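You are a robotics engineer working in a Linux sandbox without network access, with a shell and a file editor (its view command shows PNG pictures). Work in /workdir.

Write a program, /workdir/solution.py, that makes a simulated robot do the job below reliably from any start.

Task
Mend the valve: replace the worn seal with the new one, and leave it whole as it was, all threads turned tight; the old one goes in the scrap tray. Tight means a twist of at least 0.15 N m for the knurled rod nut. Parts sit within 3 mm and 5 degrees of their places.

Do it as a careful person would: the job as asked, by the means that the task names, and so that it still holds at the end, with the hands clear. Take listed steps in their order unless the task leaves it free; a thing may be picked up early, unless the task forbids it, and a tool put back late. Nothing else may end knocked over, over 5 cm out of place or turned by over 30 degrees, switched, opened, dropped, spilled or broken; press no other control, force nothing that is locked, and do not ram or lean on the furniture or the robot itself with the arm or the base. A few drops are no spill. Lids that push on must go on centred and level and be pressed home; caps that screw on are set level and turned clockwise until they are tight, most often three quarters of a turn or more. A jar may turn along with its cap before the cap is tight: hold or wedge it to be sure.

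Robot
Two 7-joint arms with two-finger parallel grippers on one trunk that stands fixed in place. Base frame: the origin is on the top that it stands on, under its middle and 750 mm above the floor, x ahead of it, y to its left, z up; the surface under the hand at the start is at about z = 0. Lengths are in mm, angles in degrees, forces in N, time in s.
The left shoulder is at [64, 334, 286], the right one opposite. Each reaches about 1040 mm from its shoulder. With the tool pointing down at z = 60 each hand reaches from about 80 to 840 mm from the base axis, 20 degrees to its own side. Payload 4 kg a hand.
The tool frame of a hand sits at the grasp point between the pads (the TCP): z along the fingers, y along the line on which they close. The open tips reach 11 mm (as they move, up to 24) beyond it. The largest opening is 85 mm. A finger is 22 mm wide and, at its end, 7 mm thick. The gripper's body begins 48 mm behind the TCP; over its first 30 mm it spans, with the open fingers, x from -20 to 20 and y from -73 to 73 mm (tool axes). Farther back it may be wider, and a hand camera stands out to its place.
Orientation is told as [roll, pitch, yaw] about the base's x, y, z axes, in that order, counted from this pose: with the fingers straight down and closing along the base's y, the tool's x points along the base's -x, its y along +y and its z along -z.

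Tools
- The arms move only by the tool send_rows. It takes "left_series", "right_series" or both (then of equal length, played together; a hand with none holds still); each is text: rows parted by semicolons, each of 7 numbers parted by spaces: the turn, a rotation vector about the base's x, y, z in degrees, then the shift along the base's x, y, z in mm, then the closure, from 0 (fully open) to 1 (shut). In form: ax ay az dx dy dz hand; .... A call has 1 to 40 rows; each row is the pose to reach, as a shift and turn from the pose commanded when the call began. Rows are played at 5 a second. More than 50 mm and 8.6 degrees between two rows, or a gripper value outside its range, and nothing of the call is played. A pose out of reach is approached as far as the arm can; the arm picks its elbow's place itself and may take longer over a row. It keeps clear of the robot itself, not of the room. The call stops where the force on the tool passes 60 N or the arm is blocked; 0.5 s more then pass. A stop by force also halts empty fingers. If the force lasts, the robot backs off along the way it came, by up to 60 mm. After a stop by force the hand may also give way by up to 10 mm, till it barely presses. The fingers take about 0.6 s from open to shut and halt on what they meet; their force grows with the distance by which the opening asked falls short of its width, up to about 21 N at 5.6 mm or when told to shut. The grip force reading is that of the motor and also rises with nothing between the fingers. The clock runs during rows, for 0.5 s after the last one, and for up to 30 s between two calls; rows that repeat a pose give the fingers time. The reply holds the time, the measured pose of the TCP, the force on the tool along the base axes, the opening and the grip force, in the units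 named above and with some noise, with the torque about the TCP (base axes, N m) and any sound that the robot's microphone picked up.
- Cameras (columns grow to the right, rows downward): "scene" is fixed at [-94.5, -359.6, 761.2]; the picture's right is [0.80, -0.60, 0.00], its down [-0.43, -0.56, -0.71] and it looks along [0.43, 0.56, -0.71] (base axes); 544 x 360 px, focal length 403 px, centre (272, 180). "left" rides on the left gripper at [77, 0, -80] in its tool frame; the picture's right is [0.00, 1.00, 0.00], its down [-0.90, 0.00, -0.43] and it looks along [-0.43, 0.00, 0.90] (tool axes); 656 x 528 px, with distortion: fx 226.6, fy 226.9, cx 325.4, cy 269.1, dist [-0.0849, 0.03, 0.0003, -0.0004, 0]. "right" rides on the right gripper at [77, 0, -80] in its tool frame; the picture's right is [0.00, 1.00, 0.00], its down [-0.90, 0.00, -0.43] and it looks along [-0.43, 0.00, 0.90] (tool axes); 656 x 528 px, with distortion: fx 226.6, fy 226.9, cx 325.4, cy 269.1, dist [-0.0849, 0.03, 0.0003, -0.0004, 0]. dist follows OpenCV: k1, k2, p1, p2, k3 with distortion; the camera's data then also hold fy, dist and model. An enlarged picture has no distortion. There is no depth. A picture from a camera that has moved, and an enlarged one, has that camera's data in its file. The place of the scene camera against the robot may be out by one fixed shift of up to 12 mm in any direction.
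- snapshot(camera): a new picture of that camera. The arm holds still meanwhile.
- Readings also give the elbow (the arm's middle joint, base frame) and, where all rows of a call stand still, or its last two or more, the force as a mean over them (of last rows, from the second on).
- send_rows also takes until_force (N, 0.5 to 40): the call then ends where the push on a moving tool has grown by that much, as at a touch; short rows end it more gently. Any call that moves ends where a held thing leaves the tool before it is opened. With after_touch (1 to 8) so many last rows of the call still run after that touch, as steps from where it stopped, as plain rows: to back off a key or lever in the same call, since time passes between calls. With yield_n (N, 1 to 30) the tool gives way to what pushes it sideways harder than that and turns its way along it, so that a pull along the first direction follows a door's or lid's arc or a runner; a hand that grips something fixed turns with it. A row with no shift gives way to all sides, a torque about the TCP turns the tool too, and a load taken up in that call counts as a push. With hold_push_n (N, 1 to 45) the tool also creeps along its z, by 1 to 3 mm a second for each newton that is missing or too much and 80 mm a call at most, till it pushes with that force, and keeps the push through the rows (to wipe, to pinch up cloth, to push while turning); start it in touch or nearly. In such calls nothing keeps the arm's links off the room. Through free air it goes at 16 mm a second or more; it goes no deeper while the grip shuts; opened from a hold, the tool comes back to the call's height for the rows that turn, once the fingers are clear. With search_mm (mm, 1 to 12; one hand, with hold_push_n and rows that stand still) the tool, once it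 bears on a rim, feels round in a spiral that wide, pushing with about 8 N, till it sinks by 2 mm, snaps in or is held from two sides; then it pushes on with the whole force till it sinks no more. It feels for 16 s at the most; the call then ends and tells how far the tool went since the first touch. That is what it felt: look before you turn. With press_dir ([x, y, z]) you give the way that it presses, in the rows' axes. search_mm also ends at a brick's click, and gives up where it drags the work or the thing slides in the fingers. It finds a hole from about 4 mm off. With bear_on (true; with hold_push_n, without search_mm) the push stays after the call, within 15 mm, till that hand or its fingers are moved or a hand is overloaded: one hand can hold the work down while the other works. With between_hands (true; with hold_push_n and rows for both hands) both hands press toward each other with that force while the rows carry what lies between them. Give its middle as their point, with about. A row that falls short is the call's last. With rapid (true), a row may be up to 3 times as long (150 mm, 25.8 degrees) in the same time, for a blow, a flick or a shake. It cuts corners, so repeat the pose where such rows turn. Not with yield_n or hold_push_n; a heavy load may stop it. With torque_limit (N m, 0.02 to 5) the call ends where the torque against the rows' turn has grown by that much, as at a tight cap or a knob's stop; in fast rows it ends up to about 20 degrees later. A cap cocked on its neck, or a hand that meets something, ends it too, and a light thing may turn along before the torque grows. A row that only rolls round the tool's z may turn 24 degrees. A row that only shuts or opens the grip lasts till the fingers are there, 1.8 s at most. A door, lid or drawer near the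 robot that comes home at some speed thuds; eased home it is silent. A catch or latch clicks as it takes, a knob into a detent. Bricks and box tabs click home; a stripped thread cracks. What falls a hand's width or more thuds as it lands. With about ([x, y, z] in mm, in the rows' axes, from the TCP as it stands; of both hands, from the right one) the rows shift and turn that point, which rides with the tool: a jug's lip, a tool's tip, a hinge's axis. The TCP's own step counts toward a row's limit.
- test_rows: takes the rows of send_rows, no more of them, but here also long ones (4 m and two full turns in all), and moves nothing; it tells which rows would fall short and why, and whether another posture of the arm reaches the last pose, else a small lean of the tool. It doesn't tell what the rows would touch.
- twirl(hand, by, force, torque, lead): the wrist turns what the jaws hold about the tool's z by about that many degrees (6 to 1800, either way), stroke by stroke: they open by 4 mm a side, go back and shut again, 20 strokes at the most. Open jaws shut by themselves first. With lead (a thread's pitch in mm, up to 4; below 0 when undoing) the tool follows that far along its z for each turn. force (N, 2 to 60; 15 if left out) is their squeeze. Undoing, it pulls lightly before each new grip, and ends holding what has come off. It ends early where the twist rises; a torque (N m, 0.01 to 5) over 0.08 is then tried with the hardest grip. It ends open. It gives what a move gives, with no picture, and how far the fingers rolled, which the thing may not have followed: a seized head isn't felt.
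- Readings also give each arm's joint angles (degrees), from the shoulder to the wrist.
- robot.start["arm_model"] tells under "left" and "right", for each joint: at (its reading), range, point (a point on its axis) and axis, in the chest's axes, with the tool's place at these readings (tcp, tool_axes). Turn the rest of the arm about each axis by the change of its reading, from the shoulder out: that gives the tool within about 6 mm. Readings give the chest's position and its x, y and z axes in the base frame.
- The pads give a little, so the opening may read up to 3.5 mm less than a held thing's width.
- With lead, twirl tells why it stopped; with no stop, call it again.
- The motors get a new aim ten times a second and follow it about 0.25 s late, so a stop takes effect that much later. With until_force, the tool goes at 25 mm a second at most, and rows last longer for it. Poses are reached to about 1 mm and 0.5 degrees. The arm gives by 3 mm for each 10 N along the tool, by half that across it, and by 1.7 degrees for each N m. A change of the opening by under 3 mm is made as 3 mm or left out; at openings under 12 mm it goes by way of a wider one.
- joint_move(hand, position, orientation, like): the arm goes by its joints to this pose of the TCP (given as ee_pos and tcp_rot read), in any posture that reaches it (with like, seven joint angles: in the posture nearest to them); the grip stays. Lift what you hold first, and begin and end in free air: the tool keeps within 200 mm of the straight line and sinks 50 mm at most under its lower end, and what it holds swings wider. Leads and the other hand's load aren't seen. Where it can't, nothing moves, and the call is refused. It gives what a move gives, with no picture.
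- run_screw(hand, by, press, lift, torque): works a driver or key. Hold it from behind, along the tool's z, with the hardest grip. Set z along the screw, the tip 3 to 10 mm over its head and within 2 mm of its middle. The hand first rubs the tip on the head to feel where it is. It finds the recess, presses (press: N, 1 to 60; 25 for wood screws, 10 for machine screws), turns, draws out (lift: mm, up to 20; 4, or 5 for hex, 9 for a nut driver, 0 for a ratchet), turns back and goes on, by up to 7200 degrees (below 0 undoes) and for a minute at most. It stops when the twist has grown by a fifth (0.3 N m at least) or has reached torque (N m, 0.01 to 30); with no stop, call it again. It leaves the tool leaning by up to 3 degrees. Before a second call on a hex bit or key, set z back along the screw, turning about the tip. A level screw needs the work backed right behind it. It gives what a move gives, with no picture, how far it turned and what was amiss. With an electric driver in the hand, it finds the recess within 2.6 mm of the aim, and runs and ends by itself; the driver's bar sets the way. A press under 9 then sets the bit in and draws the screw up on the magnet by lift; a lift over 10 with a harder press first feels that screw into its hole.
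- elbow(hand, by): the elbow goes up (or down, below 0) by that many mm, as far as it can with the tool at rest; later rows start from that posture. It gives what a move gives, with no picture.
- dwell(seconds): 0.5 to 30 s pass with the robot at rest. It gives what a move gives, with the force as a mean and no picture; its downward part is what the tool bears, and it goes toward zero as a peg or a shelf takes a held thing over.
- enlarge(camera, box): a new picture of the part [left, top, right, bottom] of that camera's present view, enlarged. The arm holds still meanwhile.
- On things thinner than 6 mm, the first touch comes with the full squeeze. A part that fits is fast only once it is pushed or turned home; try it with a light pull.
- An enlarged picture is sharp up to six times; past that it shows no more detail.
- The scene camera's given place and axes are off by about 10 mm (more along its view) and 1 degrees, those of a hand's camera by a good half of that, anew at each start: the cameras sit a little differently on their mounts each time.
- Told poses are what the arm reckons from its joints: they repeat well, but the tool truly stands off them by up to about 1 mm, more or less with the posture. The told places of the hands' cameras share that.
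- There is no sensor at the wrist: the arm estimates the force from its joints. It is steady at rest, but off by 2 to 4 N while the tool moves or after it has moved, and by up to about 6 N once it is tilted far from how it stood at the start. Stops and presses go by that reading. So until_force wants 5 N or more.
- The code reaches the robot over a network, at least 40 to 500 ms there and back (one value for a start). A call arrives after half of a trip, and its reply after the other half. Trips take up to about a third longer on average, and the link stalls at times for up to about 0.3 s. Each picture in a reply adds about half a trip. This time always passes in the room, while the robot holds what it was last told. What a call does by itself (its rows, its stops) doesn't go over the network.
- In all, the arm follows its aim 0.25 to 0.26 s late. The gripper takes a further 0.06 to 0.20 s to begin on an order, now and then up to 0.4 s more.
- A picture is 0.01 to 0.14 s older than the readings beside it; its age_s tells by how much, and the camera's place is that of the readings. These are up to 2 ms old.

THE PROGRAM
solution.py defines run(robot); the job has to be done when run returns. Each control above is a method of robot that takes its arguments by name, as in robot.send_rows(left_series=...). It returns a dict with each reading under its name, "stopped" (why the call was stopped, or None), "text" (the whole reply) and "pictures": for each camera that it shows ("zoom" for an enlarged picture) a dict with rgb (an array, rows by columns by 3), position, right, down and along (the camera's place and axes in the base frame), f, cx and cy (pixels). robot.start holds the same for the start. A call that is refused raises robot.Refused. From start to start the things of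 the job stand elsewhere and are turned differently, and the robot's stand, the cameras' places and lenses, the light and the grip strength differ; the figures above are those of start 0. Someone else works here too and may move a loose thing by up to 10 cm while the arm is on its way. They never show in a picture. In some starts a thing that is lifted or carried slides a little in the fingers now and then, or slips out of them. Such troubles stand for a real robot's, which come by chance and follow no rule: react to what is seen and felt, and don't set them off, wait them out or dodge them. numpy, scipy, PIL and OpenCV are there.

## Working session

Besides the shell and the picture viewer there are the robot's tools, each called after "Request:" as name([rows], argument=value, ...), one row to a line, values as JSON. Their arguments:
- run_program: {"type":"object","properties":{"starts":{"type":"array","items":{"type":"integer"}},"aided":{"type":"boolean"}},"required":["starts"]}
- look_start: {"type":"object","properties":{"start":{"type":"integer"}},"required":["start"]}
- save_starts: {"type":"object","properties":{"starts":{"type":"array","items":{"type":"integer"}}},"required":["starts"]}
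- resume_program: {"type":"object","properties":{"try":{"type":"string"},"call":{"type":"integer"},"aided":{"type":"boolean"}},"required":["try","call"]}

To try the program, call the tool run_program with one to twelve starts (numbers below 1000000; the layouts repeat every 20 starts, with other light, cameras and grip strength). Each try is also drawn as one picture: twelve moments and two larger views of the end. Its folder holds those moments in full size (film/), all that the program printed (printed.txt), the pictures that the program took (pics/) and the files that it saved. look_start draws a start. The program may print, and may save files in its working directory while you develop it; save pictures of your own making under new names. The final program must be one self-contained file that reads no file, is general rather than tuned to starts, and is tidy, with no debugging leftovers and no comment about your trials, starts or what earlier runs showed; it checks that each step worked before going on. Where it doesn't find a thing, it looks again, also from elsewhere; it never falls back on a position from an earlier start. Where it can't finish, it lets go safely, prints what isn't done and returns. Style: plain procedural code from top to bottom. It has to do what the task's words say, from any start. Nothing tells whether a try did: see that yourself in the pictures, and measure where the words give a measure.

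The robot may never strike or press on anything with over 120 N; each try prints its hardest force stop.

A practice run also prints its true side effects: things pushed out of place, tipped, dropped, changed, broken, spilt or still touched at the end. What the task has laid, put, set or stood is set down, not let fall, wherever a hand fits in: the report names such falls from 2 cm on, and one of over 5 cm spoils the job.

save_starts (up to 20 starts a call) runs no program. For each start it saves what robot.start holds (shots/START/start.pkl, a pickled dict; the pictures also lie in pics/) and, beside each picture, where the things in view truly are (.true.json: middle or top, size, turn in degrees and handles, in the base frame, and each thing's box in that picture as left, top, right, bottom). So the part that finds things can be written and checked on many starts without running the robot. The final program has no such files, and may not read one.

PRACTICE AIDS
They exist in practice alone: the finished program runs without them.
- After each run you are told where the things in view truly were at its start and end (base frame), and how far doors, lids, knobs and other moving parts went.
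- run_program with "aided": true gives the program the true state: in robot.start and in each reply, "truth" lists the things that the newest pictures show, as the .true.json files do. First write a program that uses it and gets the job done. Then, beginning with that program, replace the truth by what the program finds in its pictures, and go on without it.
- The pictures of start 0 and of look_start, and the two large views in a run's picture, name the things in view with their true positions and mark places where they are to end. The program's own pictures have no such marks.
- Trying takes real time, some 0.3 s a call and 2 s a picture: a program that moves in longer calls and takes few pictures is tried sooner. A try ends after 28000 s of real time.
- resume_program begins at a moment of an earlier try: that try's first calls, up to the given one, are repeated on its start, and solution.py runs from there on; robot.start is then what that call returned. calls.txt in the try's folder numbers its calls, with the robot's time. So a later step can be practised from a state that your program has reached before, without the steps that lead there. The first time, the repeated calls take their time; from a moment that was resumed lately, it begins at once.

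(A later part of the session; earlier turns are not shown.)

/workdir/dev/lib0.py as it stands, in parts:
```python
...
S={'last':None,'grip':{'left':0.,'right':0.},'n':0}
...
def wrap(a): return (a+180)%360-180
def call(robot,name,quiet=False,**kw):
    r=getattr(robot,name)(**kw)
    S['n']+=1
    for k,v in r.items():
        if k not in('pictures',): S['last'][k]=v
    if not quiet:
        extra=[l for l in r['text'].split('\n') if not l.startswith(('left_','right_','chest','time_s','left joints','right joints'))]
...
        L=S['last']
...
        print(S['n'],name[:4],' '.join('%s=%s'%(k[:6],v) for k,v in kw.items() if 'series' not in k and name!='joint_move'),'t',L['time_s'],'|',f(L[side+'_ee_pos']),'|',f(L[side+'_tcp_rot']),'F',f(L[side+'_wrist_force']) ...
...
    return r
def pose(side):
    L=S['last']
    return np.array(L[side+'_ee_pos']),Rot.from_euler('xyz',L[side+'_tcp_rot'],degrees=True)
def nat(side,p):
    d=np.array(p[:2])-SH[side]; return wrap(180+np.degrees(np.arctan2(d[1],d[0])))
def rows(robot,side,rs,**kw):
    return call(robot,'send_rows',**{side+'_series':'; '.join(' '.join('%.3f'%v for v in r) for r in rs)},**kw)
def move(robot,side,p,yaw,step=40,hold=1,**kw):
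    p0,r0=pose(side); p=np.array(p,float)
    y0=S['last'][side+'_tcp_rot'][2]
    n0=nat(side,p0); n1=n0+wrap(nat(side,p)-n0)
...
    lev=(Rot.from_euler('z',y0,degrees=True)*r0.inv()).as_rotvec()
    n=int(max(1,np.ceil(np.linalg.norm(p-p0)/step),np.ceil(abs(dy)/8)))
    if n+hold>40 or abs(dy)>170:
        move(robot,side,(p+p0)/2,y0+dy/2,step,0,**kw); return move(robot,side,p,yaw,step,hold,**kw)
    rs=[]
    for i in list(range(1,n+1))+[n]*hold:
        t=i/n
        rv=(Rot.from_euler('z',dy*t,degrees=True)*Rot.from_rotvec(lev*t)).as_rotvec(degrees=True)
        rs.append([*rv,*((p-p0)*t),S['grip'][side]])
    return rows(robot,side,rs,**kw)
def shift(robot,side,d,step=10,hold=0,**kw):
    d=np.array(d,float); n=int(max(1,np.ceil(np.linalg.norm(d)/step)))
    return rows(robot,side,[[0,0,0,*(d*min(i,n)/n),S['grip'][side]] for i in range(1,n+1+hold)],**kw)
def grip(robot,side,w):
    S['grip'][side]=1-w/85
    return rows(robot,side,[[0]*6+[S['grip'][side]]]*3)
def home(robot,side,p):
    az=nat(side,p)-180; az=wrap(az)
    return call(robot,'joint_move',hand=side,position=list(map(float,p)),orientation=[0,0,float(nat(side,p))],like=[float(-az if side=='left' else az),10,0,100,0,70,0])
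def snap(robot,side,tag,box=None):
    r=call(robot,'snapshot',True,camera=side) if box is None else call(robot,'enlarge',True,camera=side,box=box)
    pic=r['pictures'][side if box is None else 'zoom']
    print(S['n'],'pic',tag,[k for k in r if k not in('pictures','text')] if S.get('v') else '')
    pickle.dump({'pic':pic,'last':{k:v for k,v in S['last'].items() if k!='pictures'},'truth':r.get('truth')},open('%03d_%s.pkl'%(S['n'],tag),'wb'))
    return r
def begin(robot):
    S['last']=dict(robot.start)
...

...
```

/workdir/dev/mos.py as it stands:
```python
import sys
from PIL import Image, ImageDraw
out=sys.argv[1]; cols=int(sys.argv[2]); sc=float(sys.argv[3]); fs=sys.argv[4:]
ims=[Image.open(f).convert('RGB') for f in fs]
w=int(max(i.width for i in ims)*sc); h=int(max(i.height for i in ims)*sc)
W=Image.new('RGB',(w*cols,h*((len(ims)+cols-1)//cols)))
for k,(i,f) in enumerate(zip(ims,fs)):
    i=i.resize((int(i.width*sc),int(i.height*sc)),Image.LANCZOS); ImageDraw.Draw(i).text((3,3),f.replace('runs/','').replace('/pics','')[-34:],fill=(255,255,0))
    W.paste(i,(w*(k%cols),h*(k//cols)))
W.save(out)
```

Request:
resume_program(try="runs/003_start0", call=22, aided=true)

```text
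start 0: the program ran to its end; ended at 255 s after 22 calls; force stops 0; side effects: gv nut2 is still touched; picture: runs/004_start0/film.png
truly, at the start (base frame, mm): new seal middle [262.0, 207.0, 7.0], turned 9.0 degrees; air barrel middle [240.0, 72.0, 60.0], turned -90.0 degrees; brass piston middle [240.0, 72.0, 76.0], turned -90.0 degrees; end cover middle [240.0, 72.0, 82.0], turned -90.0 degrees; knurled rod nut middle [240.0, 98.0, 97.0], turned -90.0 degrees; knurled rod nut middle [240.0, 46.0, 97.0], turned -90.0 degrees; scrap tray top [279.0, -92.0, 4.0], turned -66.0 degrees; valve leaflet middle [507.0, 203.0, 133.0], turned -100.0 degrees; scrap tray middle [279.0, -92.0, 20.0], turned -66.0 degrees; parts box middle [690.0, 542.0, 23.0], turned -97.0 degrees; supply carton middle [665.0, -408.0, 55.0], turned -87.0 degrees
truly, at the end (base frame, mm): new seal middle [262.0, 207.0, 7.0], turned 9.0 degrees; air barrel middle [240.0, 72.0, 60.0], turned -90.0 degrees; brass piston middle [240.0, 72.0, 76.0], turned -90.0 degrees; end cover middle [240.0, 72.0, 82.0], turned -90.0 degrees; knurled rod nut middle [240.0, 98.0, 97.0], turned -90.0 degrees; knurled rod nut middle [227.0, 56.0, 97.0], turned -48.0 degrees; scrap tray top [279.0, -92.0, 4.0], turned -66.0 degrees; scrap tray middle [279.0, -92.0, 20.0], turned -66.0 degrees; valve leaflet middle [507.0, 203.0, 133.0], turned -100.0 degrees; supply carton middle [665.0, -408.0, 55.0], turned -87.0 degrees
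0), ('end cover', [240.0, 72.0, 82.0], [70.0, 44.0, 16.0], -90.0, 0), ('knurled rod nut', [240.0, 98.0, 97.0], [22.0, 22.0, 14.0], -90.0, 0), ('knurled rod nut', [223.0, 62.0, 97.0], [22.0, 22.0, 14.0], -40.0, 0)]
17 send_rows {} t 250.3 [221.2, 63.7, 125.2] [0.1, -0.6, -3.3] F [0.6, -1.9, -0.6] T [0.32, 0.13, 0.05] w 40.2 0.2 q [115.5, 42.6, 87.0, 128.3, -50.5, 60.4, -175.9] stop None ["left hand out of reach, approached as far as the arm can: row 1 (row 1: the arm would meet the robot's body; short by 9.0 mm and 7.0 degrees)", "left joints allow a turn about the tool's z of: [360.0, 0.0]"] []
18 send_rows {} t 251.1 [221.2, 63.7, 125.2] [0.1, -0.6, -3.3] F [0.8, -1.8, -0.8] T [0.32, 0.14, 0.05] w 40.2 0.0 q [115.5, 42.6, 87.0, 128.3, -50.5, 60.4, -175.8] stop None ["left hand out of reach, approached as far as the arm can: row 1 (row 1: the arm would meet the robot's body; short by 8.0 mm and 7.0 degrees)", "left joints allow a turn about the tool's z of: [360.0, 0.0]"] []
19 send_rows {} t 252.7 [221.2, 63.7, 125.4] [0.1, -0.6, -3.3] F [1.0, -1.6, -0.2] T [0.31, 0.11, 0.02] w 21.4 20.3 q [115.6, 42.5, 87.0, 128.3, -50.5, 60.5, -175.9] stop None ["left joints allow a turn about the tool's z of: [360.0, 0.0]"] []
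20 send_rows {} t 253.5 [221.2, 63.7, 125.4] [0.0, -0.6, -3.3] F [1.0, -1.4, -0.2] T [0.28, 0.1, 0.01] w 21.4 21.0 q [115.6, 42.5, 87.0, 128.3, -50.5, 60.4, -175.9] stop None ["left hand out of reach, approached as far as the arm can: row 1 (row 1: the arm would meet the robot's body; short by 0.0 mm and 20.0 degrees)", "left joints allow a turn about the tool's z of: [360.0, 0.0]"] []
21 send_rows {} t 254.9 [221.6, 64.3, 127.8] [0.1, -0.6, -3.3] F [0.6, -0.5, 1.5] T [0.16, 0.01, 0.11] w 0.0 17.1 q [115.8, 42.5, 87.6, 128.1, -50.2, 60.9, -175.9] stop stopped in row 3 (left hand): the held thing left the tool; the commanded pose is now the measured one ["left joints allow a turn about the tool's z of: [360.0, 0.0]", 'stopped in row 3 (left hand): the held thing left the tool; the commanded pose is now the measured one'] []
22 pic own 
   TRUTH [('new seal', [262.0, 207.0, 7.0], [28.0, 28.0, 14.0], 9.0, 0), ('air barrel', [240.0, 72.0, 60.0], [70.0, 44.0, 28.0], -90.0, 0), ('brass piston', [240.0, 72.0, 76.0], [30.0, 30.0, 29.0], -90.0, 0), ('end cover', [240.0, 72.0, 82.0], [70.0, 44.0, 16.0], -90.0, 0), ('knurled rod nut', [240.0, 98.0, 97.0], [22.0, 22.0, 14.0], -90.0, 0), ('knurled rod nut', [227.0, 56.0, 97.0], [22.0, 22.0, 14.0], -48.0, 0)]
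```

```bash
cd /workdir; d=$(ls -d runs/* | tail -1); echo $d; sed -e 's/\["left joints allow[^"]*"\]//; s/send_rows {}//; s/ q \[[^]]*\]//; s/stop None//' $d/printed.txt | sed -E "s/\('(new seal|air barrel|brass piston|end cover)'[^)]*\),? ?//g" | cut -c1-260
```

```text
runs/004_start0
1 dwell {'seconds': 0.5} t 119.0 [399.8, -450.0, 380.2] [0.0, 0.0, 160.5] F [0.6, -0.8, -1.4] T [0.04, 0.01, -0.05] w 85.0 0.1  [] []
2  t 120.3 [239.9, 45.6, 119.4] [0.1, 0.1, -2.6] F [0.5, -1.2, -0.2] T [0.05, 0.01, 0.02] w 33.5 0.0  ["left hand out of reach, approached as far as the arm can: row 4 (row 4: the arm would meet the robot's body; short by 0.0 mm and 5.0 degrees)", "left joints
3 twirl {'hand': 'left', 'by': -1800, 'force': 30, 'torque': 0.6, 'lead': -1.0} t 188.0 [239.3, 46.4, 122.2] [-0.2, -0.2, -23.4] F [-0.4, -1.3, -0.8] T [0.12, -0.13, -0.05] w 33.9 0.1  ['fingers rolled: -700.0', 'strokes: 5'] []
4 pic nut 
   TRUTH [('knurled rod nut', [240.0, 98.0, 97.0], [22.0, 22.0, 14.0], -90.0, 0), ('knurled rod nut', [240.0, 46.0, 102.0], [22.0, 22.0, 14.0], 116.0, 0)]
5 twirl {'hand': 'left', 'by': -1800, 'force': 30, 'torque': 0.6, 'lead': -1.0} t 239.0 [240.1, 45.7, 129.1] [0.1, -0.3, -23.7] F [0.4, -1.5, -0.4] T [0.24, 0.1, -0.09] w 21.4 20.6 stop it has come off its thread and is still held ['fingers rolled: -540.0', 's
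6 pic nut 
   TRUTH [('knurled rod nut', [240.0, 98.0, 97.0], [22.0, 22.0, 14.0], -90.0, 0), ('knurled rod nut', [240.0, 46.0, 108.0], [22.0, 22.0, 14.0], -62.0, 0)]
7  t 240.8 [239.7, 45.9, 149.6] [0.1, -0.3, -23.7] F [1.1, -1.8, -0.1] T [0.22, 0.13, -0.05] w 21.4 20.5   []
8 pic nutup 
   TRUTH [('knurled rod nut', [240.0, 98.0, 97.0], [22.0, 22.0, 14.0], -90.0, 0), ('knurled rod nut', [240.0, 46.0, 128.0], [22.0, 22.0, 14.0], -62.0, 0)]
9  t 242.1 [223.2, 61.9, 149.7] [0.1, -0.5, -5.3] F [0.5, -0.5, -0.6] T [0.12, -0.02, 0.0] w 21.4 20.9  ["left hand out of reach, approached as far as the arm can: row 3 (row 3: the arm would meet the robot's body; short by 6.0 mm and 4.0 degrees)", "left join
10  t 242.9 [223.2, 61.8, 149.9] [0.0, -0.6, -5.3] F [0.6, -0.7, -0.7] T [0.16, 0.01, 0.02] w 21.4 21.2  ["left hand out of reach, approached as far as the arm can: row 1 (row 1: the arm would meet the robot's body; short by 13.0 mm and 8.0 degrees)", "left jo
11 send_rows {'until_force': 6} t 246.1 [223.1, 62.2, 124.8] [0.0, -0.6, -5.3] F [1.0, -0.2, -1.4] T [-0.09, 0.16, 0.2] w 21.4 21.1   []
12 pic nutdown 
   TRUTH [('knurled rod nut', [240.0, 98.0, 97.0], [22.0, 22.0, 14.0], -90.0, 0), ('knurled rod nut', [223.0, 62.0, 104.0], [22.0, 22.0, 14.0], -44.0, 0)]
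13  t 247.7 [223.0, 62.2, 124.8] [0.0, -0.6, -5.3] F [1.0, -0.1, -1.0] T [-0.09, 0.16, 0.19] w 40.2 0.1   []
14  t 248.5 [221.0, 63.8, 125.2] [0.0, -0.6, -3.3] F [0.9, -1.8, -1.1] T [0.3, 0.15, 0.04] w 40.2 0.0  ["left hand out of reach, approached as far as the arm can: row 1 (row 1: the arm would meet the robot's body; short by 8.0 mm and 6.0 degrees)", "left joint
15  t 249.3 [221.1, 63.7, 125.2] [0.1, -0.6, -3.3] F [0.6, -1.8, -0.9] T [0.31, 0.13, 0.05] w 40.2 0.1  ["left hand out of reach, approached as far as the arm can: row 1 (row 1: the arm would meet the robot's body; short by 4.0 mm and 8.0 degrees)", "left join
16 pic rod 
   TRUTH [('knurled rod nut', [240.0, 98.0, 97.0], [22.0, 22.0, 14.0], -90.0, 0), ('knurled rod nut', [223.0, 62.0, 97.0], [22.0, 22.0, 14.0], -40.0, 0)]
17  t 250.3 [221.2, 63.7, 125.2] [0.1, -0.6, -3.3] F [0.6, -1.9, -0.6] T [0.32, 0.13, 0.05] w 40.2 0.2  ["left hand out of reach, approached as far as the arm can: row 1 (row 1: the arm would meet the robot's body; short by 9.0 mm and 7.0 degrees)", "left join
18  t 251.1 [221.2, 63.7, 125.2] [0.1, -0.6, -3.3] F [0.8, -1.8, -0.8] T [0.32, 0.14, 0.05] w 40.2 0.0  ["left hand out of reach, approached as far as the arm can: row 1 (row 1: the arm would meet the robot's body; short by 8.0 mm and 7.0 degrees)", "left join
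19  t 252.7 [221.2, 63.7, 125.4] [0.1, -0.6, -3.3] F [1.0, -1.6, -0.2] T [0.31, 0.11, 0.02] w 21.4 20.3   []
20  t 253.5 [221.2, 63.7, 125.4] [0.0, -0.6, -3.3] F [1.0, -1.4, -0.2] T [0.28, 0.1, 0.01] w 21.4 21.0  ["left hand out of reach, approached as far as the arm can: row 1 (row 1: the arm would meet the robot's body; short by 0.0 mm and 20.0 degrees)", "left joi
21  t 254.9 [221.6, 64.3, 127.8] [0.1, -0.6, -3.3] F [0.6, -0.5, 1.5] T [0.16, 0.01, 0.11] w 0.0 17.1 stop stopped in row 3 (left hand): the held thing left the tool; the commanded pose is now the measured one ["left joints allow a turn about the tool's z of: 
22 pic own 
   TRUTH [('knurled rod nut', [240.0, 98.0, 97.0], [22.0, 22.0, 14.0], -90.0, 0), ('knurled rod nut', [227.0, 56.0, 97.0], [22.0, 22.0, 14.0], -48.0, 0)]
```

```bash
cd /workdir; python3 - <<'E'
s=open('dev/lib0.py').read()
s=s.replace("dy=(n1+wrap(yaw-n1))-(n0+wrap(y0-n0))","j=S['last'][side+'_joint angles'][6]*(-1 if side=='left' else 1)\n    dy=(n1+wrap(yaw-n1))-(n0+j+wrap(y0-n0-j))")
a=s.index("        extra=[l"); b=s.index("    return r\ndef pose")
s=s[:a]+'''        extra=[l for l in r['text'].split('\\n') if not l.startswith(('left_','right_','chest','time_s','left joints','right joints'))]
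        side=kw.get('hand') or ('right' if 'right_series' in kw else 'left')
        L=S['last']
        f=lambda v,n=1:' '.join('%.*f'%(n,x) for x in v)
        print(S['n'],name[:4],' '.join('%s=%s'%(k[:6],v) for k,v in kw.items() if 'series' not in k and name!='joint_move'),'t',L['time_s'],'|',f(L[side+'_ee_pos']),'|',f(L[side+'_tcp_rot']),'F',f(L[side+'_wrist_force']),'Tz',L[side+'_torque'][2],'w',L[side+'_gripper_width'],L[side+'_grip_force'],'q',f(L[side+'_joint angles'][0:7:2],0),*extra)
        if 'out of reach' in r['text']: raise RuntimeError('reach')
'''+s[b:]
s+='''
def tr(r,*names): print('   TRUTH',[(t['name'][-6:],t['centre'],t['yaw'],t['tilt']) for t in r.get('truth',[]) if 'centre' in t and t['size'][0]<80 and (not names or any(n in t['name'] for n in names))])
B=[265,270,385,370]; B2=[225,220,425,380]
'''
open('dev/lib0.py','w').write(s)
E
cat > dev/e3.py <<'E'
def unscrew(robot,s,P):
    g=1-32/85
    for i in range(12):
        rs=[[0,0,0,0,0,0,1]]+[[0,0,24*k,0,0,24*k/360,1] for k in range(1,11)]
        S['grip'][s]=1
        r=rows(robot,s,rs)
        if i>=7:
            shift(robot,s,[0,0,3],hold=2)
            tr(snap(robot,s,'own',B),'nut')
            if S['last'][s+'_wrist_force'][2]>-4: break
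            shift(robot,s,[0,0,-3])
        S['grip'][s]=g
        r=rows(robot,s,[[0,0,0,0,0,0,g]]+[[0,0,-24*k,0,0,0,g] for k in range(1,11)]+[[0,0,-240,0,0,0,g]])
def run(robot):
    begin(robot); s='left'
    call(robot,'dwell',seconds=0.5)
    grip(robot,s,34)
    move(robot,s,[240,46,117],0)
    for i in range(3): move(robot,s,[240,46,117],0)
    unscrew(robot,s,[240,46])
    shift(robot,s,[0,0,20],step=4); tr(snap(robot,s,'nutup',B),'nut')
    move(robot,s,[320,30,150],90); move(robot,s,[320,30,35],90)
    shift(robot,s,[0,0,-15],step=1.5,until_force=6); tr(snap(robot,s,'nutdown',B),'nut')
    grip(robot,s,40); move(robot,s,[320,30,150],90)
    move(robot,s,[240,46,150],90); tr(snap(robot,s,'rod',[225,200,425,360]),'nut')
E
cat dev/lib0.py dev/e3.py > solution.py
```

```text
(no output)
```

Request:
resume_program(try="runs/003_start0", call=19, aided=true)

```text
start 0: the program ran to its end; ended at 148 s after 43 calls; force stops 0; side effects: none; picture: runs/005_start0/film.png
truly, at the start (base frame, mm): new seal middle [262.0, 207.0, 7.0], turned 9.0 degrees; air barrel middle [240.0, 72.0, 60.0], turned -90.0 degrees; brass piston middle [240.0, 72.0, 76.0], turned -90.0 degrees; end cover middle [240.0, 72.0, 82.0], turned -90.0 degrees; knurled rod nut middle [240.0, 98.0, 97.0], turned -90.0 degrees; knurled rod nut middle [240.0, 46.0, 97.0], turned -90.0 degrees; scrap tray top [279.0, -92.0, 4.0], turned -66.0 degrees; valve leaflet middle [507.0, 203.0, 133.0], turned -100.0 degrees; scrap tray middle [279.0, -92.0, 20.0], turned -66.0 degrees; parts box middle [690.0, 542.0, 23.0], turned -97.0 degrees; supply carton middle [665.0, -408.0, 55.0], turned -87.0 degrees
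truly, at the end (base frame, mm): new seal middle [262.0, 207.0, 7.0], turned 9.0 degrees; air barrel middle [240.0, 72.0, 60.0], turned -90.0 degrees; brass piston middle [240.0, 72.0, 76.0], turned -90.0 degrees; end cover middle [240.0, 72.0, 82.0], turned -90.0 degrees; knurled rod nut middle [240.0, 98.0, 97.0], turned -90.0 degrees; knurled rod nut middle [324.0, 32.0, 7.0], turned -46.0 degrees; scrap tray top [279.0, -92.0, 4.0], turned -66.0 degrees; scrap tray middle [279.0, -92.0, 20.0], turned -66.0 degrees; valve leaflet middle [507.0, 203.0, 133.0], turned -100.0 degrees; supply carton middle [665.0, -408.0, 55.0], turned -87.0 degrees
 -60
22 send  t 112.7 | 239.8 46.3 122.5 | 0.3 0.3 -119.7 F 3.1 2.1 -8.0 Tz -0.15 w 21.8 21.0 q 111 83 -51 -60
23 pic own 
   TRUTH [('od nut', [240.0, 98.0, 97.0], -90.0, 0), ('od nut', [240.0, 46.0, 102.0], -2.0, 0)]
24 send  t 113.7 | 239.8 46.3 122.5 | 0.3 0.2 -119.7 F 1.8 3.7 0.4 Tz -0.14 w 21.8 20.6 q 111 83 -51 -60
25 send  t 118.0 | 239.4 45.7 122.6 | -0.1 0.1 -0.1 F 0.6 -0.6 -1.5 Tz 0.12 w 31.6 0.0 q 8 -84 59 60
26 send  t 121.9 | 239.7 45.9 123.4 | 0.2 0.1 -119.7 F 0.9 5.0 0.7 Tz -0.13 w 21.4 20.5 q 111 83 -51 -60
27 send  t 123.1 | 239.5 45.8 123.6 | 0.3 0.3 -119.7 F 2.6 3.9 -7.8 Tz -0.14 w 21.4 21.1 q 111 83 -51 -61
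28 pic own 
   TRUTH [('od nut', [240.0, 98.0, 97.0], -90.0, 0), ('od nut', [240.0, 46.0, 103.0], -134.0, 0)]
29 send  t 124.1 | 239.6 45.9 123.6 | 0.3 0.2 -119.7 F 0.3 3.3 0.7 Tz -0.14 w 21.4 21.5 q 111 83 -51 -61
30 send  t 128.0 | 239.4 45.2 122.8 | -0.1 0.0 -0.3 F -0.3 -0.9 -0.5 Tz 0.04 w 31.6 0.0 q 8 -84 59 60
31 send  t 131.9 | 239.5 44.5 125.8 | 0.0 0.0 -119.7 F -1.1 2.3 2.6 Tz -0.07 w 21.8 20.7 q 111 83 -50 -61
32 send  t 133.1 | 239.5 45.8 126.7 | -0.2 0.0 -120.1 F -0.6 -0.3 -0.9 Tz -0.15 w 21.8 20.8 q 111 83 -50 -61
33 pic own 
   TRUTH [('od nut', [240.0, 98.0, 97.0], -90.0, 0), ('od nut', [239.0, 45.0, 108.0], 104.0, 2)]
34 send  t 134.9 | 239.0 46.0 146.4 | -0.2 0.0 -120.1 F 0.2 -2.2 -0.9 Tz -0.12 w 21.8 20.6 q 113 86 -47 -63
35 pic nutup 
   TRUTH [('od nut', [240.0, 98.0, 97.0], -90.0, 0), ('od nut', [239.0, 45.0, 127.0], 104.0, 2)]
36 send  t 139.7 | 320.1 29.7 150.6 | 0.5 0.2 90.2 F -0.6 -0.2 0.4 Tz 0.04 w 21.8 21.0 q 78 40 -22 64
37 send  t 141.1 | 320.3 30.8 34.4 | 0.0 -0.2 89.8 F -1.2 -0.8 -1.4 Tz 0.11 w 21.8 20.3 q 70 31 -36 76
38 send until_=6 t 143.1 | 322.4 29.6 29.7 | 0.1 -0.2 89.7 F 2.1 -0.5 -1.6 Tz 0.03 w 21.8 20.7 q 70 30 -36 76 stopped in row 7 (left hand): the force on the tool changed by as much as was asked; the commanded pose now lies on the row's line, as far along as the tool got
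39 pic nutdown 
   TRUTH [('od nut', [240.0, 98.0, 97.0], -90.0, 0), ('od nut', [323.0, 30.0, 11.0], -46.0, 1)]
40 send  t 144.8 | 324.0 30.1 29.6 | 0.0 -0.1 89.9 F 6.0 -0.7 -1.6 Tz 0.03 w 39.4 0.1 q 69 30 -36 76
41 send  t 146.4 | 316.4 30.5 150.2 | -0.3 -0.1 89.8 F -0.1 -1.8 -0.8 Tz -0.09 w 40.2 0.0 q 80 42 -22 63
42 send  t 147.6 | 239.0 45.5 150.0 | -0.2 -0.1 89.9 F 0.9 -1.9 -0.4 Tz 0.04 w 40.2 0.0 q 92 44 -19 53
43 pic rod 
   TRUTH [('od nut', [240.0, 98.0, 97.0], -90.0, 0), ('od nut', [324.0, 32.0, 7.0], -46.0, 0)]
```

```bash
cd /workdir; d=$(ls -d runs/* | tail -1); echo $d; cut -c1-250 $d/printed.txt
```

```text
runs/005_start0
1 dwel second=0.5 t 41.3 | 240.0 46.2 117.2 | 0.0 -0.2 90.3 F -1.1 0.5 -0.5 Tz 0.09 w 39.8 0.0 q 41 -21 13 19
2 send  t 42.7 | 239.9 46.2 117.2 | 0.0 -0.2 90.3 F -1.3 0.6 -0.4 Tz 0.08 w 33.5 0.1 q 41 -21 13 19
3 send  t 45.9 | 240.0 45.7 116.8 | -0.1 -0.1 0.0 F -1.2 0.3 -0.3 Tz 0.04 w 33.5 0.0 q 23 -46 31 90
4 send  t 46.9 | 240.6 46.0 116.8 | 0.2 0.3 0.0 F -0.6 -0.1 0.1 Tz 0.05 w 33.5 0.1 q 23 -46 31 91
5 send  t 48.0 | 240.4 46.2 117.8 | -0.1 -0.1 0.0 F -0.7 -0.1 -0.2 Tz -0.01 w 33.5 0.1 q 23 -46 31 90
6 send  t 49.0 | 238.9 46.1 116.6 | -0.1 -0.1 0.0 F -0.7 -0.9 -0.2 Tz 0.07 w 33.5 0.1 q 23 -46 31 90
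7 send  t 53.2 | 239.6 45.8 117.8 | 0.3 0.2 -119.6 F 0.8 2.8 -0.5 Tz -0.1 w 21.4 20.9 q 111 83 -52 -60
8 send  t 58.0 | 240.1 45.4 117.4 | -0.1 0.0 -0.1 F 0.4 1.2 -1.3 Tz 0.11 w 31.6 0.1 q 8 -84 60 59
9 send  t 61.9 | 239.4 45.5 118.5 | 0.2 0.0 -119.5 F 0.4 2.5 -0.7 Tz -0.06 w 21.4 20.9 q 111 83 -52 -60
10 send  t 66.4 | 238.9 45.7 118.1 | 0.0 0.0 -0.2 F -1.2 -0.7 -0.3 Tz 0.2 w 32.0 0.0 q 8 -84 60 60
11 send  t 70.3 | 239.8 45.7 119.2 | 0.1 0.1 -119.5 F 2.4 4.5 -1.4 Tz -0.07 w 21.4 20.9 q 111 83 -52 -60
12 send  t 74.8 | 239.5 45.2 118.7 | 0.1 0.0 -0.2 F 0.0 -0.6 0.1 Tz 0.06 w 32.0 0.0 q 8 -84 59 60
13 send  t 78.5 | 239.8 45.8 119.5 | 0.3 0.1 -119.5 F 2.4 4.8 0.2 Tz -0.14 w 21.8 21.0 q 111 83 -52 -60
14 send  t 82.8 | 239.6 45.4 119.2 | 0.0 -0.2 0.0 F -2.0 -1.7 -0.1 Tz 0.17 w 31.6 0.0 q 8 -84 59 60
15 send  t 86.8 | 239.8 45.8 120.3 | 0.1 0.1 -119.7 F -0.8 2.5 -1.5 Tz -0.05 w 21.4 20.9 q 111 83 -52 -60
16 send  t 91.2 | 240.2 45.3 120.2 | -0.1 -0.1 -0.3 F 2.0 -0.5 0.2 Tz -0.07 w 31.6 0.0 q 8 -84 59 60
17 send  t 95.1 | 239.5 45.3 121.0 | 0.3 0.0 -119.7 F 0.7 1.9 -1.2 Tz -0.03 w 21.4 21.0 q 111 83 -52 -60
18 send  t 99.0 | 240.0 45.7 121.1 | 0.0 0.0 -0.3 F -0.1 -0.3 -2.0 Tz 0.04 w 32.0 0.0 q 8 -84 59 60
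19 send  t 102.9 | 239.7 45.8 121.7 | 0.3 0.2 -119.6 F 0.6 4.0 0.8 Tz -0.06 w 21.4 20.9 q 111 83 -51 -60
20 send  t 107.7 | 239.8 44.9 121.7 | -0.1 0.1 -0.1 F 0.2 -0.9 -0.7 Tz 0.1 w 32.0 0.2 q 8 -84 59 60
21 send  t 111.5 | 239.9 46.3 122.5 | 0.2 0.2 -119.6 F 2.1 3.3 0.2 Tz -0.14 w 21.8 21.0 q 111 83 -51 -60
22 send  t 112.7 | 239.8 46.3 122.5 | 0.3 0.3 -119.7 F 3.1 2.1 -8.0 Tz -0.15 w 21.8 21.0 q 111 83 -51 -60
23 pic own 
   TRUTH [('od nut', [240.0, 98.0, 97.0], -90.0, 0), ('od nut', [240.0, 46.0, 102.0], -2.0, 0)]
24 send  t 113.7 | 239.8 46.3 122.5 | 0.3 0.2 -119.7 F 1.8 3.7 0.4 Tz -0.14 w 21.8 20.6 q 111 83 -51 -60
25 send  t 118.0 | 239.4 45.7 122.6 | -0.1 0.1 -0.1 F 0.6 -0.6 -1.5 Tz 0.12 w 31.6 0.0 q 8 -84 59 60
26 send  t 121.9 | 239.7 45.9 123.4 | 0.2 0.1 -119.7 F 0.9 5.0 0.7 Tz -0.13 w 21.4 20.5 q 111 83 -51 -60
27 send  t 123.1 | 239.5 45.8 123.6 | 0.3 0.3 -119.7 F 2.6 3.9 -7.8 Tz -0.14 w 21.4 21.1 q 111 83 -51 -61
28 pic own 
   TRUTH [('od nut', [240.0, 98.0, 97.0], -90.0, 0), ('od nut', [240.0, 46.0, 103.0], -134.0, 0)]
29 send  t 124.1 | 239.6 45.9 123.6 | 0.3 0.2 -119.7 F 0.3 3.3 0.7 Tz -0.14 w 21.4 21.5 q 111 83 -51 -61
30 send  t 128.0 | 239.4 45.2 122.8 | -0.1 0.0 -0.3 F -0.3 -0.9 -0.5 Tz 0.04 w 31.6 0.0 q 8 -84 59 60
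31 send  t 131.9 | 239.5 44.5 125.8 | 0.0 0.0 -119.7 F -1.1 2.3 2.6 Tz -0.07 w 21.8 20.7 q 111 83 -50 -61
32 send  t 133.1 | 239.5 45.8 126.7 | -0.2 0.0 -120.1 F -0.6 -0.3 -0.9 Tz -0.15 w 21.8 20.8 q 111 83 -50 -61
33 pic own 
   TRUTH [('od nut', [240.0, 98.0, 97.0], -90.0, 0), ('od nut', [239.0, 45.0, 108.0], 104.0, 2)]
34 send  t 134.9 | 239.0 46.0 146.4 | -0.2 0.0 -120.1 F 0.2 -2.2 -0.9 Tz -0.12 w 21.8 20.6 q 113 86 -47 -63
35 pic nutup 
   TRUTH [('od nut', [240.0, 98.0, 97.0], -90.0, 0), ('od nut', [239.0, 45.0, 127.0], 104.0, 2)]
36 send  t 139.7 | 320.1 29.7 150.6 | 0.5 0.2 90.2 F -0.6 -0.2 0.4 Tz 0.04 w 21.8 21.0 q 78 40 -22 64
37 send  t 141.1 | 320.3 30.8 34.4 | 0.0 -0.2 89.8 F -1.2 -0.8 -1.4 Tz 0.11 w 21.8 20.3 q 70 31 -36 76
38 send until_=6 t 143.1 | 322.4 29.6 29.7 | 0.1 -0.2 89.7 F 2.1 -0.5 -1.6 Tz 0.03 w 21.8 20.7 q 70 30 -36 76 stopped in row 7 (left hand): the force on the tool changed by as much as was asked; the commanded pose now lies on the row's line, as far a
39 pic nutdown 
   TRUTH [('od nut', [240.0, 98.0, 97.0], -90.0, 0), ('od nut', [323.0, 30.0, 11.0], -46.0, 1)]
40 send  t 144.8 | 324.0 30.1 29.6 | 0.0 -0.1 89.9 F 6.0 -0.7 -1.6 Tz 0.03 w 39.4 0.1 q 69 30 -36 76
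41 send  t 146.4 | 316.4 30.5 150.2 | -0.3 -0.1 89.8 F -0.1 -1.8 -0.8 Tz -0.09 w 40.2 0.0 q 80 42 -22 63
42 send  t 147.6 | 239.0 45.5 150.0 | -0.2 -0.1 89.9 F 0.9 -1.9 -0.4 Tz 0.04 w 40.2 0.0 q 92 44 -19 53
43 pic rod 
   TRUTH [('od nut', [240.0, 98.0, 97.0], -90.0, 0), ('od nut', [324.0, 32.0, 7.0], -46.0, 0)]
```

```bash
cd /workdir; python3 -c "
import pickle
d=pickle.load(open('runs/005_start0/043_rod.pkl','rb'))
print(d['last']['text']); print(list(d['last'])); print({k:v for k,v in d['pic'].items() if k!='rgb'})
"; python3 dev/mos.py /tmp/m.png 3 0.7 $(ls runs/005_start0/pics/*zoom.png | tail -5) runs/005_start0/film/11*
```

```text
3.19 times; it has an f, cx and cy of its own
['stopped', 'text', 'time_s', 'left_ee_pos', 'left_tcp_rot', 'left_wrist_force', 'left_torque', 'left_gripper_width', 'left_grip_force', 'left_joint angles', 'left_elbow', 'right_ee_pos', 'right_tcp_rot', 'right_wrist_force', 'right_torque', 'right_gripper_width', 'right_grip_force', 'right_joint angles', 'right_elbow', 'chest position', 'chest axes', '5.17 times; it has an f, cx and cy of its own', 'truth', 'arm_model', 'left_mean force', 'right_mean force', "left joints allow a turn about the tool's z of", 'stopped in row 7 (left hand)', '3.19 times; it has an f, cx and cy of its own']
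{'position': array([238.2, -31.9, 229.5]), 'right': array([-1.    ,  0.0023, -0.0032]), 'down': array([7.000e-04, 9.012e-01, 4.334e-01]), 'along': array([ 0.0039,  0.4334, -0.9012]), 'f': 722.8, 'cx': 328.9, 'cy': 227.4, 'age_s': 0.018}
```

View /tmp/m.png

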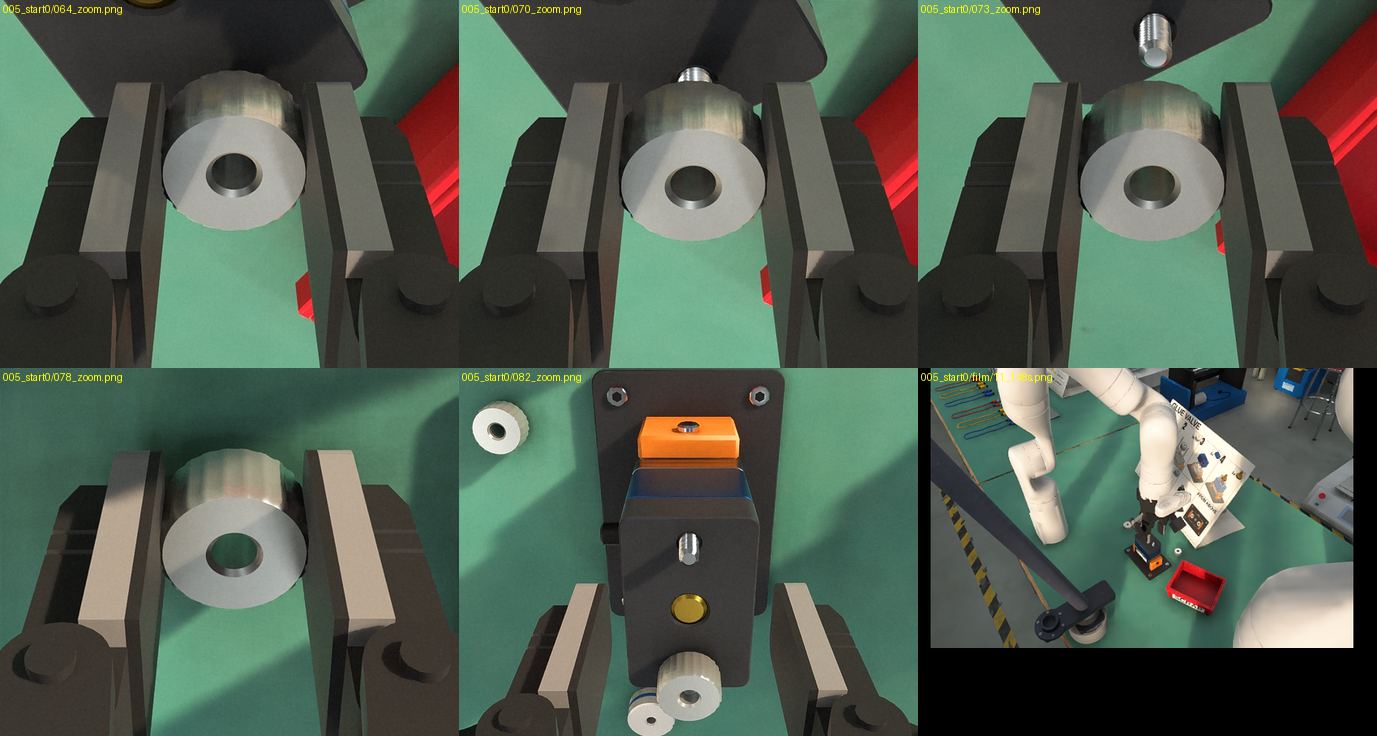

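```bash
cd /workdir; python3 - <<'E'
s=open('dev/lib0.py').read()
a=s.index("def rows("); b=s.index("def shift(")
s=s[:a]+'''def sync(side): S[side]=pose(side)
def rows(robot,side,rs,**kw):
    if side not in S: sync(side)
    r=call(robot,'send_rows',**{side+'_series':'; '.join(' '.join('%.3f'%v for v in r) for r in rs)},**kw)
    p,R=S[side]
    S[side]=(p+np.array(rs[-1][3:6]),Rot.from_rotvec(rs[-1][:3],degrees=True)*R)
    if r['stopped'] or 'hold_push_n' in kw:
        if "on the row's line" in r['text'] and 'until_force' in kw: S[side]=(np.array([p[0],p[1],pose(side)[0][2]]),R)
        else: sync(side)
    return r
def move(robot,side,p,yaw,step=40,hold=1,**kw):
    if side not in S: sync(side)
    p0,r0=S[side]; p=np.array(p,float)
    y0=r0.as_euler('xyz',degrees=True)[2]
    n0=nat(side,p0); n1=n0+wrap(nat(side,p)-n0)
    j=S['last'][side+'_joint angles'][6]*(-1 if side=='left' else 1)
    dy=(n1+wrap(yaw-n1))-(n0+j+wrap(y0-n0-j))
    lev=(Rot.from_euler('z',y0,degrees=True)*r0.inv()).as_rotvec()
    n=int(max(1,np.ceil(np.linalg.norm(p-p0)/step),np.ceil(abs(dy)/8)))
    if n+hold>40:
        move(robot,side,(p+p0)/2,y0+dy/2,step,0,**kw); return move(robot,side,p,yaw,step,hold,**kw)
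    rs=[]
    for i in list(range(1,n+1))+[n]*hold:
        t=i/n
        rv=(Rot.from_euler('z',dy*t,degrees=True)*Rot.from_rotvec(lev*t)).as_rotvec(degrees=True)
        rs.append([*rv,*((p-p0)*t),S['grip'][side]])
    return rows(robot,side,rs,**kw)
'''+s[b:]
s=s.replace("    az=nat(side,p)-180; az=wrap(az)\n","    az=nat(side,p)-180; az=wrap(az)\n    S[side]=(np.array(p,float),Rot.from_euler('z',nat(side,p),degrees=True))\n")
open('dev/lib0.py','w').write(s)
E
cat > dev/e4.py <<'E'
def unscrew(robot,s):
    g=1-31/85
    for i in range(12):
        rs=[[0,0,0,0,0,0,1]]+[[0,0,12*k,0,0,12*k/360,1] for k in range(1,21)]
        S['grip'][s]=1
        r=rows(robot,s,rs)
        if i>=8:
            shift(robot,s,[0,0,3],hold=2)
            if S['last'][s+'_wrist_force'][2]>-4: break
            shift(robot,s,[0,0,-3])
        S['grip'][s]=g
        r=rows(robot,s,[[0,0,0,0,0,0,g]]+[[0,0,-12*k,0,0,0,g] for k in range(1,21)]+[[0,0,-240,0,0,0,g]])
def down(robot,s,xy,z,tag,w):
    move(robot,s,[*xy,165],90); move(robot,s,[*xy,z+5],90)
    shift(robot,s,[0,0,-10],step=1.5,until_force=6)
    grip(robot,s,w); tr(snap(robot,s,tag+'_set',B3),tag); move(robot,s,[*xy,80],90); snap(robot,s,tag+'_table',B2); move(robot,s,[*xy,165],90)
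B3=[245,245,405,375]
def run(robot):
    begin(robot); s='left'
    call(robot,'dwell',seconds=0.5)
    call(robot,'elbow',hand=s,by=200)
    home(robot,s,[240,72,200])
    move(robot,s,[240,98,150],0)
    move(robot,s,[240,98,117],0,step=15)
    unscrew(robot,s)
    shift(robot,s,[0,0,20],step=5); tr(snap(robot,s,'nutup',B),'nut')
    down(robot,s,[140,-50],27,'nut',40)
    for tag,z,w,zb,xy in [('cover',101,62,74,[140,-130]),('piston',101,30,61,[230,-220]),('barrel',78,62,46,[320,-230])]:
        S['grip'][s]=1-w/85
        move(robot,s,[240,72,165],90); move(robot,s,[240,72,135],90); tr(snap(robot,s,tag+'_above',B2))
        move(robot,s,[240,72,z],90,step=10); grip(robot,s,0); snap(robot,s,tag+'_gripped',B3)
        shift(robot,s,[0,0,110-zb],step=4,until_force=30); tr(snap(robot,s,tag+'_up',B3),tag)
        down(robot,s,xy,z-zb,tag,w)
    move(robot,s,[240,72,165],90); move(robot,s,[240,72,130],90); tr(snap(robot,s,'seal_above',B2))
    move(robot,s,[240,72,130],180); tr(snap(robot,s,'seal_side',B2))
    r=call(robot,'enlarge',True,camera='scene',box=[210,90,390,270])
E
cat dev/lib0.py dev/e4.py > solution.py
```

```text
(no output)
```

Request:
resume_program(try="runs/005_start0", call=42, aided=true)

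```text
start 0: the program crashed; ended at 116 s after 2 calls; force stops 0; side effects: gv nut2 is still touched; picture: runs/006_start0/film.png
truly, at the start (base frame, mm): new seal middle [262.0, 207.0, 7.0], turned 9.0 degrees; air barrel middle [240.0, 72.0, 60.0], turned -90.0 degrees; brass piston middle [240.0, 72.0, 76.0], turned -90.0 degrees; end cover middle [240.0, 72.0, 82.0], turned -90.0 degrees; knurled rod nut middle [240.0, 98.0, 97.0], turned -90.0 degrees; knurled rod nut middle [240.0, 46.0, 97.0], turned -90.0 degrees; scrap tray top [279.0, -92.0, 4.0], turned -66.0 degrees; valve leaflet middle [507.0, 203.0, 133.0], turned -100.0 degrees; scrap tray middle [279.0, -92.0, 20.0], turned -66.0 degrees; parts box middle [690.0, 542.0, 23.0], turned -97.0 degrees; supply carton middle [665.0, -408.0, 55.0], turned -87.0 degrees
truly, at the end (base frame, mm): new seal middle [262.0, 207.0, 7.0], turned 9.0 degrees; air barrel middle [240.0, 72.0, 60.0], turned -90.0 degrees; brass piston middle [240.0, 72.0, 76.0], turned -90.0 degrees; end cover middle [240.0, 72.0, 82.0], turned -90.0 degrees; knurled rod nut middle [240.0, 98.0, 97.0], turned -90.0 degrees; knurled rod nut middle [240.0, 46.0, 102.0], turned -2.0 degrees; scrap tray top [279.0, -92.0, 4.0], turned -66.0 degrees; scrap tray middle [279.0, -92.0, 20.0], turned -66.0 degrees; valve leaflet middle [507.0, 203.0, 133.0], turned -100.0 degrees; supply carton middle [665.0, -408.0, 55.0], turned -87.0 degrees
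1 dwel second=0.5 t 114.0 | 240.0 46.2 122.5 | 0.3 0.3 -119.7 F 3.3 2.3 -7.9 Tz -0.15 w 21.8 20.6 q 111 83 -51 -60
2 elbo hand=left by=200 t 116.2 | 239.9 46.2 122.6 | 0.2 0.2 -119.5 F 3.6 -0.3 -6.0 Tz -0.01 w 21.8 21.2 q 89 41 -23 -93 left hand out of reach, approached as far as the arm can: row 1
Traceback (most recent call last):
  File "solution.py", line 94, in run
    call(robot,'elbow',hand=s,by=200)
    ~~~~^^^^^^^^^^^^^^^^^^^^^^^^^^^^^
  File "solution.py", line 18, in call
    if 'out of reach' in r['text']: raise RuntimeError('reach')
                                    ^^^^^^^^^^^^^^^^^^^^^^^^^^^
RuntimeError: reach
```

```bash
cd /workdir; d=$(ls -d runs/* | tail -1); echo $d; grep -v ' pic ' $d/printed.txt | sed 's/the force on the tool changed.*//' | cut -c1-330
```

```text
runs/006_start0
1 dwel second=0.5 t 114.0 | 240.0 46.2 122.5 | 0.3 0.3 -119.7 F 3.3 2.3 -7.9 Tz -0.15 w 21.8 20.6 q 111 83 -51 -60
2 elbo hand=left by=200 t 116.2 | 239.9 46.2 122.6 | 0.2 0.2 -119.5 F 3.6 -0.3 -6.0 Tz -0.01 w 21.8 21.2 q 89 41 -23 -93 left hand out of reach, approached as far as the arm can: row 1
Traceback (most recent call last):
  File "solution.py", line 94, in run
    call(robot,'elbow',hand=s,by=200)
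    ~~~~^^^^^^^^^^^^^^^^^^^^^^^^^^^^^
  File "solution.py", line 18, in call
    if 'out of reach' in r['text']: raise RuntimeError('reach')
                                    ^^^^^^^^^^^^^^^^^^^^^^^^^^^
RuntimeError: reach
```

```bash
cd /workdir; tail -2 runs/005_start0/calls.txt; sed -i "s/if 'out of reach' in r\['text'\]:/if 'out of reach' in r['text'] and name!='elbow':/" dev/lib0.py; cat dev/lib0.py dev/e4.py > solution.py
```

```text
61 147.6 s send_rows
62 147.7 s enlarge
```

Request:
resume_program(try="runs/005_start0", call=61, aided=true)

```text
start 0: the program ran to its end; ended at 343 s after 91 calls; force stops 0; side effects: none; picture: runs/007_start0/film.png
truly, at the start (base frame, mm): new seal middle [262.0, 207.0, 7.0], turned 9.0 degrees; air barrel middle [240.0, 72.0, 60.0], turned -90.0 degrees; brass piston middle [240.0, 72.0, 76.0], turned -90.0 degrees; end cover middle [240.0, 72.0, 82.0], turned -90.0 degrees; knurled rod nut middle [240.0, 98.0, 97.0], turned -90.0 degrees; knurled rod nut middle [240.0, 46.0, 97.0], turned -90.0 degrees; scrap tray top [279.0, -92.0, 4.0], turned -66.0 degrees; valve leaflet middle [507.0, 203.0, 133.0], turned -100.0 degrees; scrap tray middle [279.0, -92.0, 20.0], turned -66.0 degrees; parts box middle [690.0, 542.0, 23.0], turned -97.0 degrees; supply carton middle [665.0, -408.0, 55.0], turned -87.0 degrees
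truly, at the end (base frame, mm): new seal middle [262.0, 207.0, 7.0], turned 9.0 degrees; air barrel middle [321.0, -230.0, 14.0], turned -90.0 degrees; brass piston middle [231.0, -221.0, 15.0], turned -90.0 degrees; end cover middle [140.0, -131.0, 8.0], turned -90.0 degrees; knurled rod nut middle [140.0, -51.0, 7.0], turned -16.0 degrees; knurled rod nut middle [324.0, 32.0, 7.0], turned -46.0 degrees; worn seal middle [240.0, 72.0, 49.0], turned -90.0 degrees; scrap tray top [279.0, -92.0, 4.0], turned -66.0 degrees; scrap tray middle [279.0, -92.0, 20.0], turned -66.0 degrees; valve leaflet middle [507.0, 203.0, 133.0], turned -100.0 degrees; supply carton middle [665.0, -408.0, 55.0], turned -87.0 degrees
l', [240.0, 72.0, 60.0], -90.0, 0), ('piston', [231.0, -221.0, 15.0], -90.0, 0), (' cover', [140.0, -131.0, 8.0], -90.0, 0), ('od nut', [140.0, -51.0, 7.0], -16.0, 0), ('od nut', [324.0, 32.0, 7.0], -46.0, 0), ('n seal', [240.0, 72.0, 49.0], -90.0, 0)]
73 send  t 318.8 | 239.9 71.6 77.8 | -0.1 -0.1 90.0 F 1.9 -1.1 1.1 Tz 0.19 w 62.0 0.1 q 54 -2 2 33
74 send  t 320.4 | 239.9 71.7 77.9 | 0.0 -0.1 90.0 F 1.4 -0.2 2.1 Tz 0.13 w 44.1 20.8 q 54 -2 2 33
75 pic barrel_gripped 
76 send until_=30 t 324.4 | 239.6 72.0 142.5 | -0.1 0.0 90.0 F 0.0 -0.6 -1.8 Tz -0.2 w 44.1 20.6 q 54 -1 0 34
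77 pic barrel_up 
   TRUTH [('barrel', [240.0, 72.0, 125.0], -90.0, 0)]
78 send  t 326.9 | 319.7 -230.3 164.4 | 0.0 -0.1 90.0 F -0.2 -1.7 -1.6 Tz 0.0 w 44.1 20.9 q 65 -1 1 25
79 send  t 328.5 | 320.2 -229.9 36.5 | -0.1 0.0 90.0 F 0.1 -0.6 -2.8 Tz 0.06 w 44.1 20.5 q 65 0 -0 25
80 send until_=6 t 330.5 | 320.1 -229.6 31.8 | 0.0 -0.1 90.0 F 0.7 0.3 -2.2 Tz 0.14 w 44.1 20.5 q 65 0 -0 25 stopped in row 7 (left hand): the force on the tool changed by as much as was asked; the commanded pose now lies on the row's line, as far along as the tool got
81 send  t 332.5 | 320.1 -229.8 31.8 | 0.0 -0.1 90.0 F 0.4 0.3 -0.2 Tz 0.15 w 62.0 0.0 q 65 0 -0 25
82 pic barrel_set 
   TRUTH [('barrel', [321.0, -230.0, 14.0], -90.0, 0)]
83 send  t 333.9 | 319.8 -229.8 80.0 | 0.0 -0.1 90.0 F -0.1 -0.9 -1.3 Tz 0.05 w 61.6 0.0 q 65 0 0 25
84 pic barrel_table 
85 send  t 335.5 | 320.1 -230.0 166.1 | -0.1 0.0 90.0 F -1.6 -0.3 -0.9 Tz -0.08 w 62.0 0.1 q 65 -0 0 25
86 send  t 337.9 | 240.0 72.8 165.1 | 0.0 0.0 90.1 F 0.3 -1.4 -1.2 Tz -0.02 w 62.0 0.2 q 54 -2 0 34
87 send  t 338.9 | 240.0 72.6 130.2 | 0.0 -0.1 90.0 F 0.1 -0.4 -0.1 Tz 0.18 w 61.6 0.0 q 53 -2 1 34
88 pic seal_above 
   TRUTH [('w seal', [262.0, 207.0, 7.0], 9.0, 0), ('barrel', [321.0, -230.0, 14.0], -90.0, 0), ('piston', [231.0, -221.0, 15.0], -90.0, 0), (' cover', [140.0, -131.0, 8.0], -90.0, 0), ('od nut', [140.0, -51.0, 7.0], -16.0, 0), ('od nut', [324.0, 32.0, 7.0], -46.0, 0), ('n seal', [240.0, 72.0, 49.0], -90.0, 0)]
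89 send  t 342.2 | 239.9 72.2 129.9 | -0.1 -0.1 -179.9 F 0.8 -0.2 -1.0 Tz 0.05 w 61.6 0.0 q 71 20 -10 -44
90 pic seal_side 
   TRUTH [('w seal', [262.0, 207.0, 7.0], 9.0, 0), ('barrel', [321.0, -230.0, 14.0], -90.0, 0), ('piston', [231.0, -221.0, 15.0], -90.0, 0), (' cover', [140.0, -131.0, 8.0], -90.0, 0), ('od nut', [140.0, -51.0, 7.0], -16.0, 0), ('od nut', [324.0, 32.0, 7.0], -46.0, 0), ('n seal', [240.0, 72.0, 49.0], -90.0, 0)]
```

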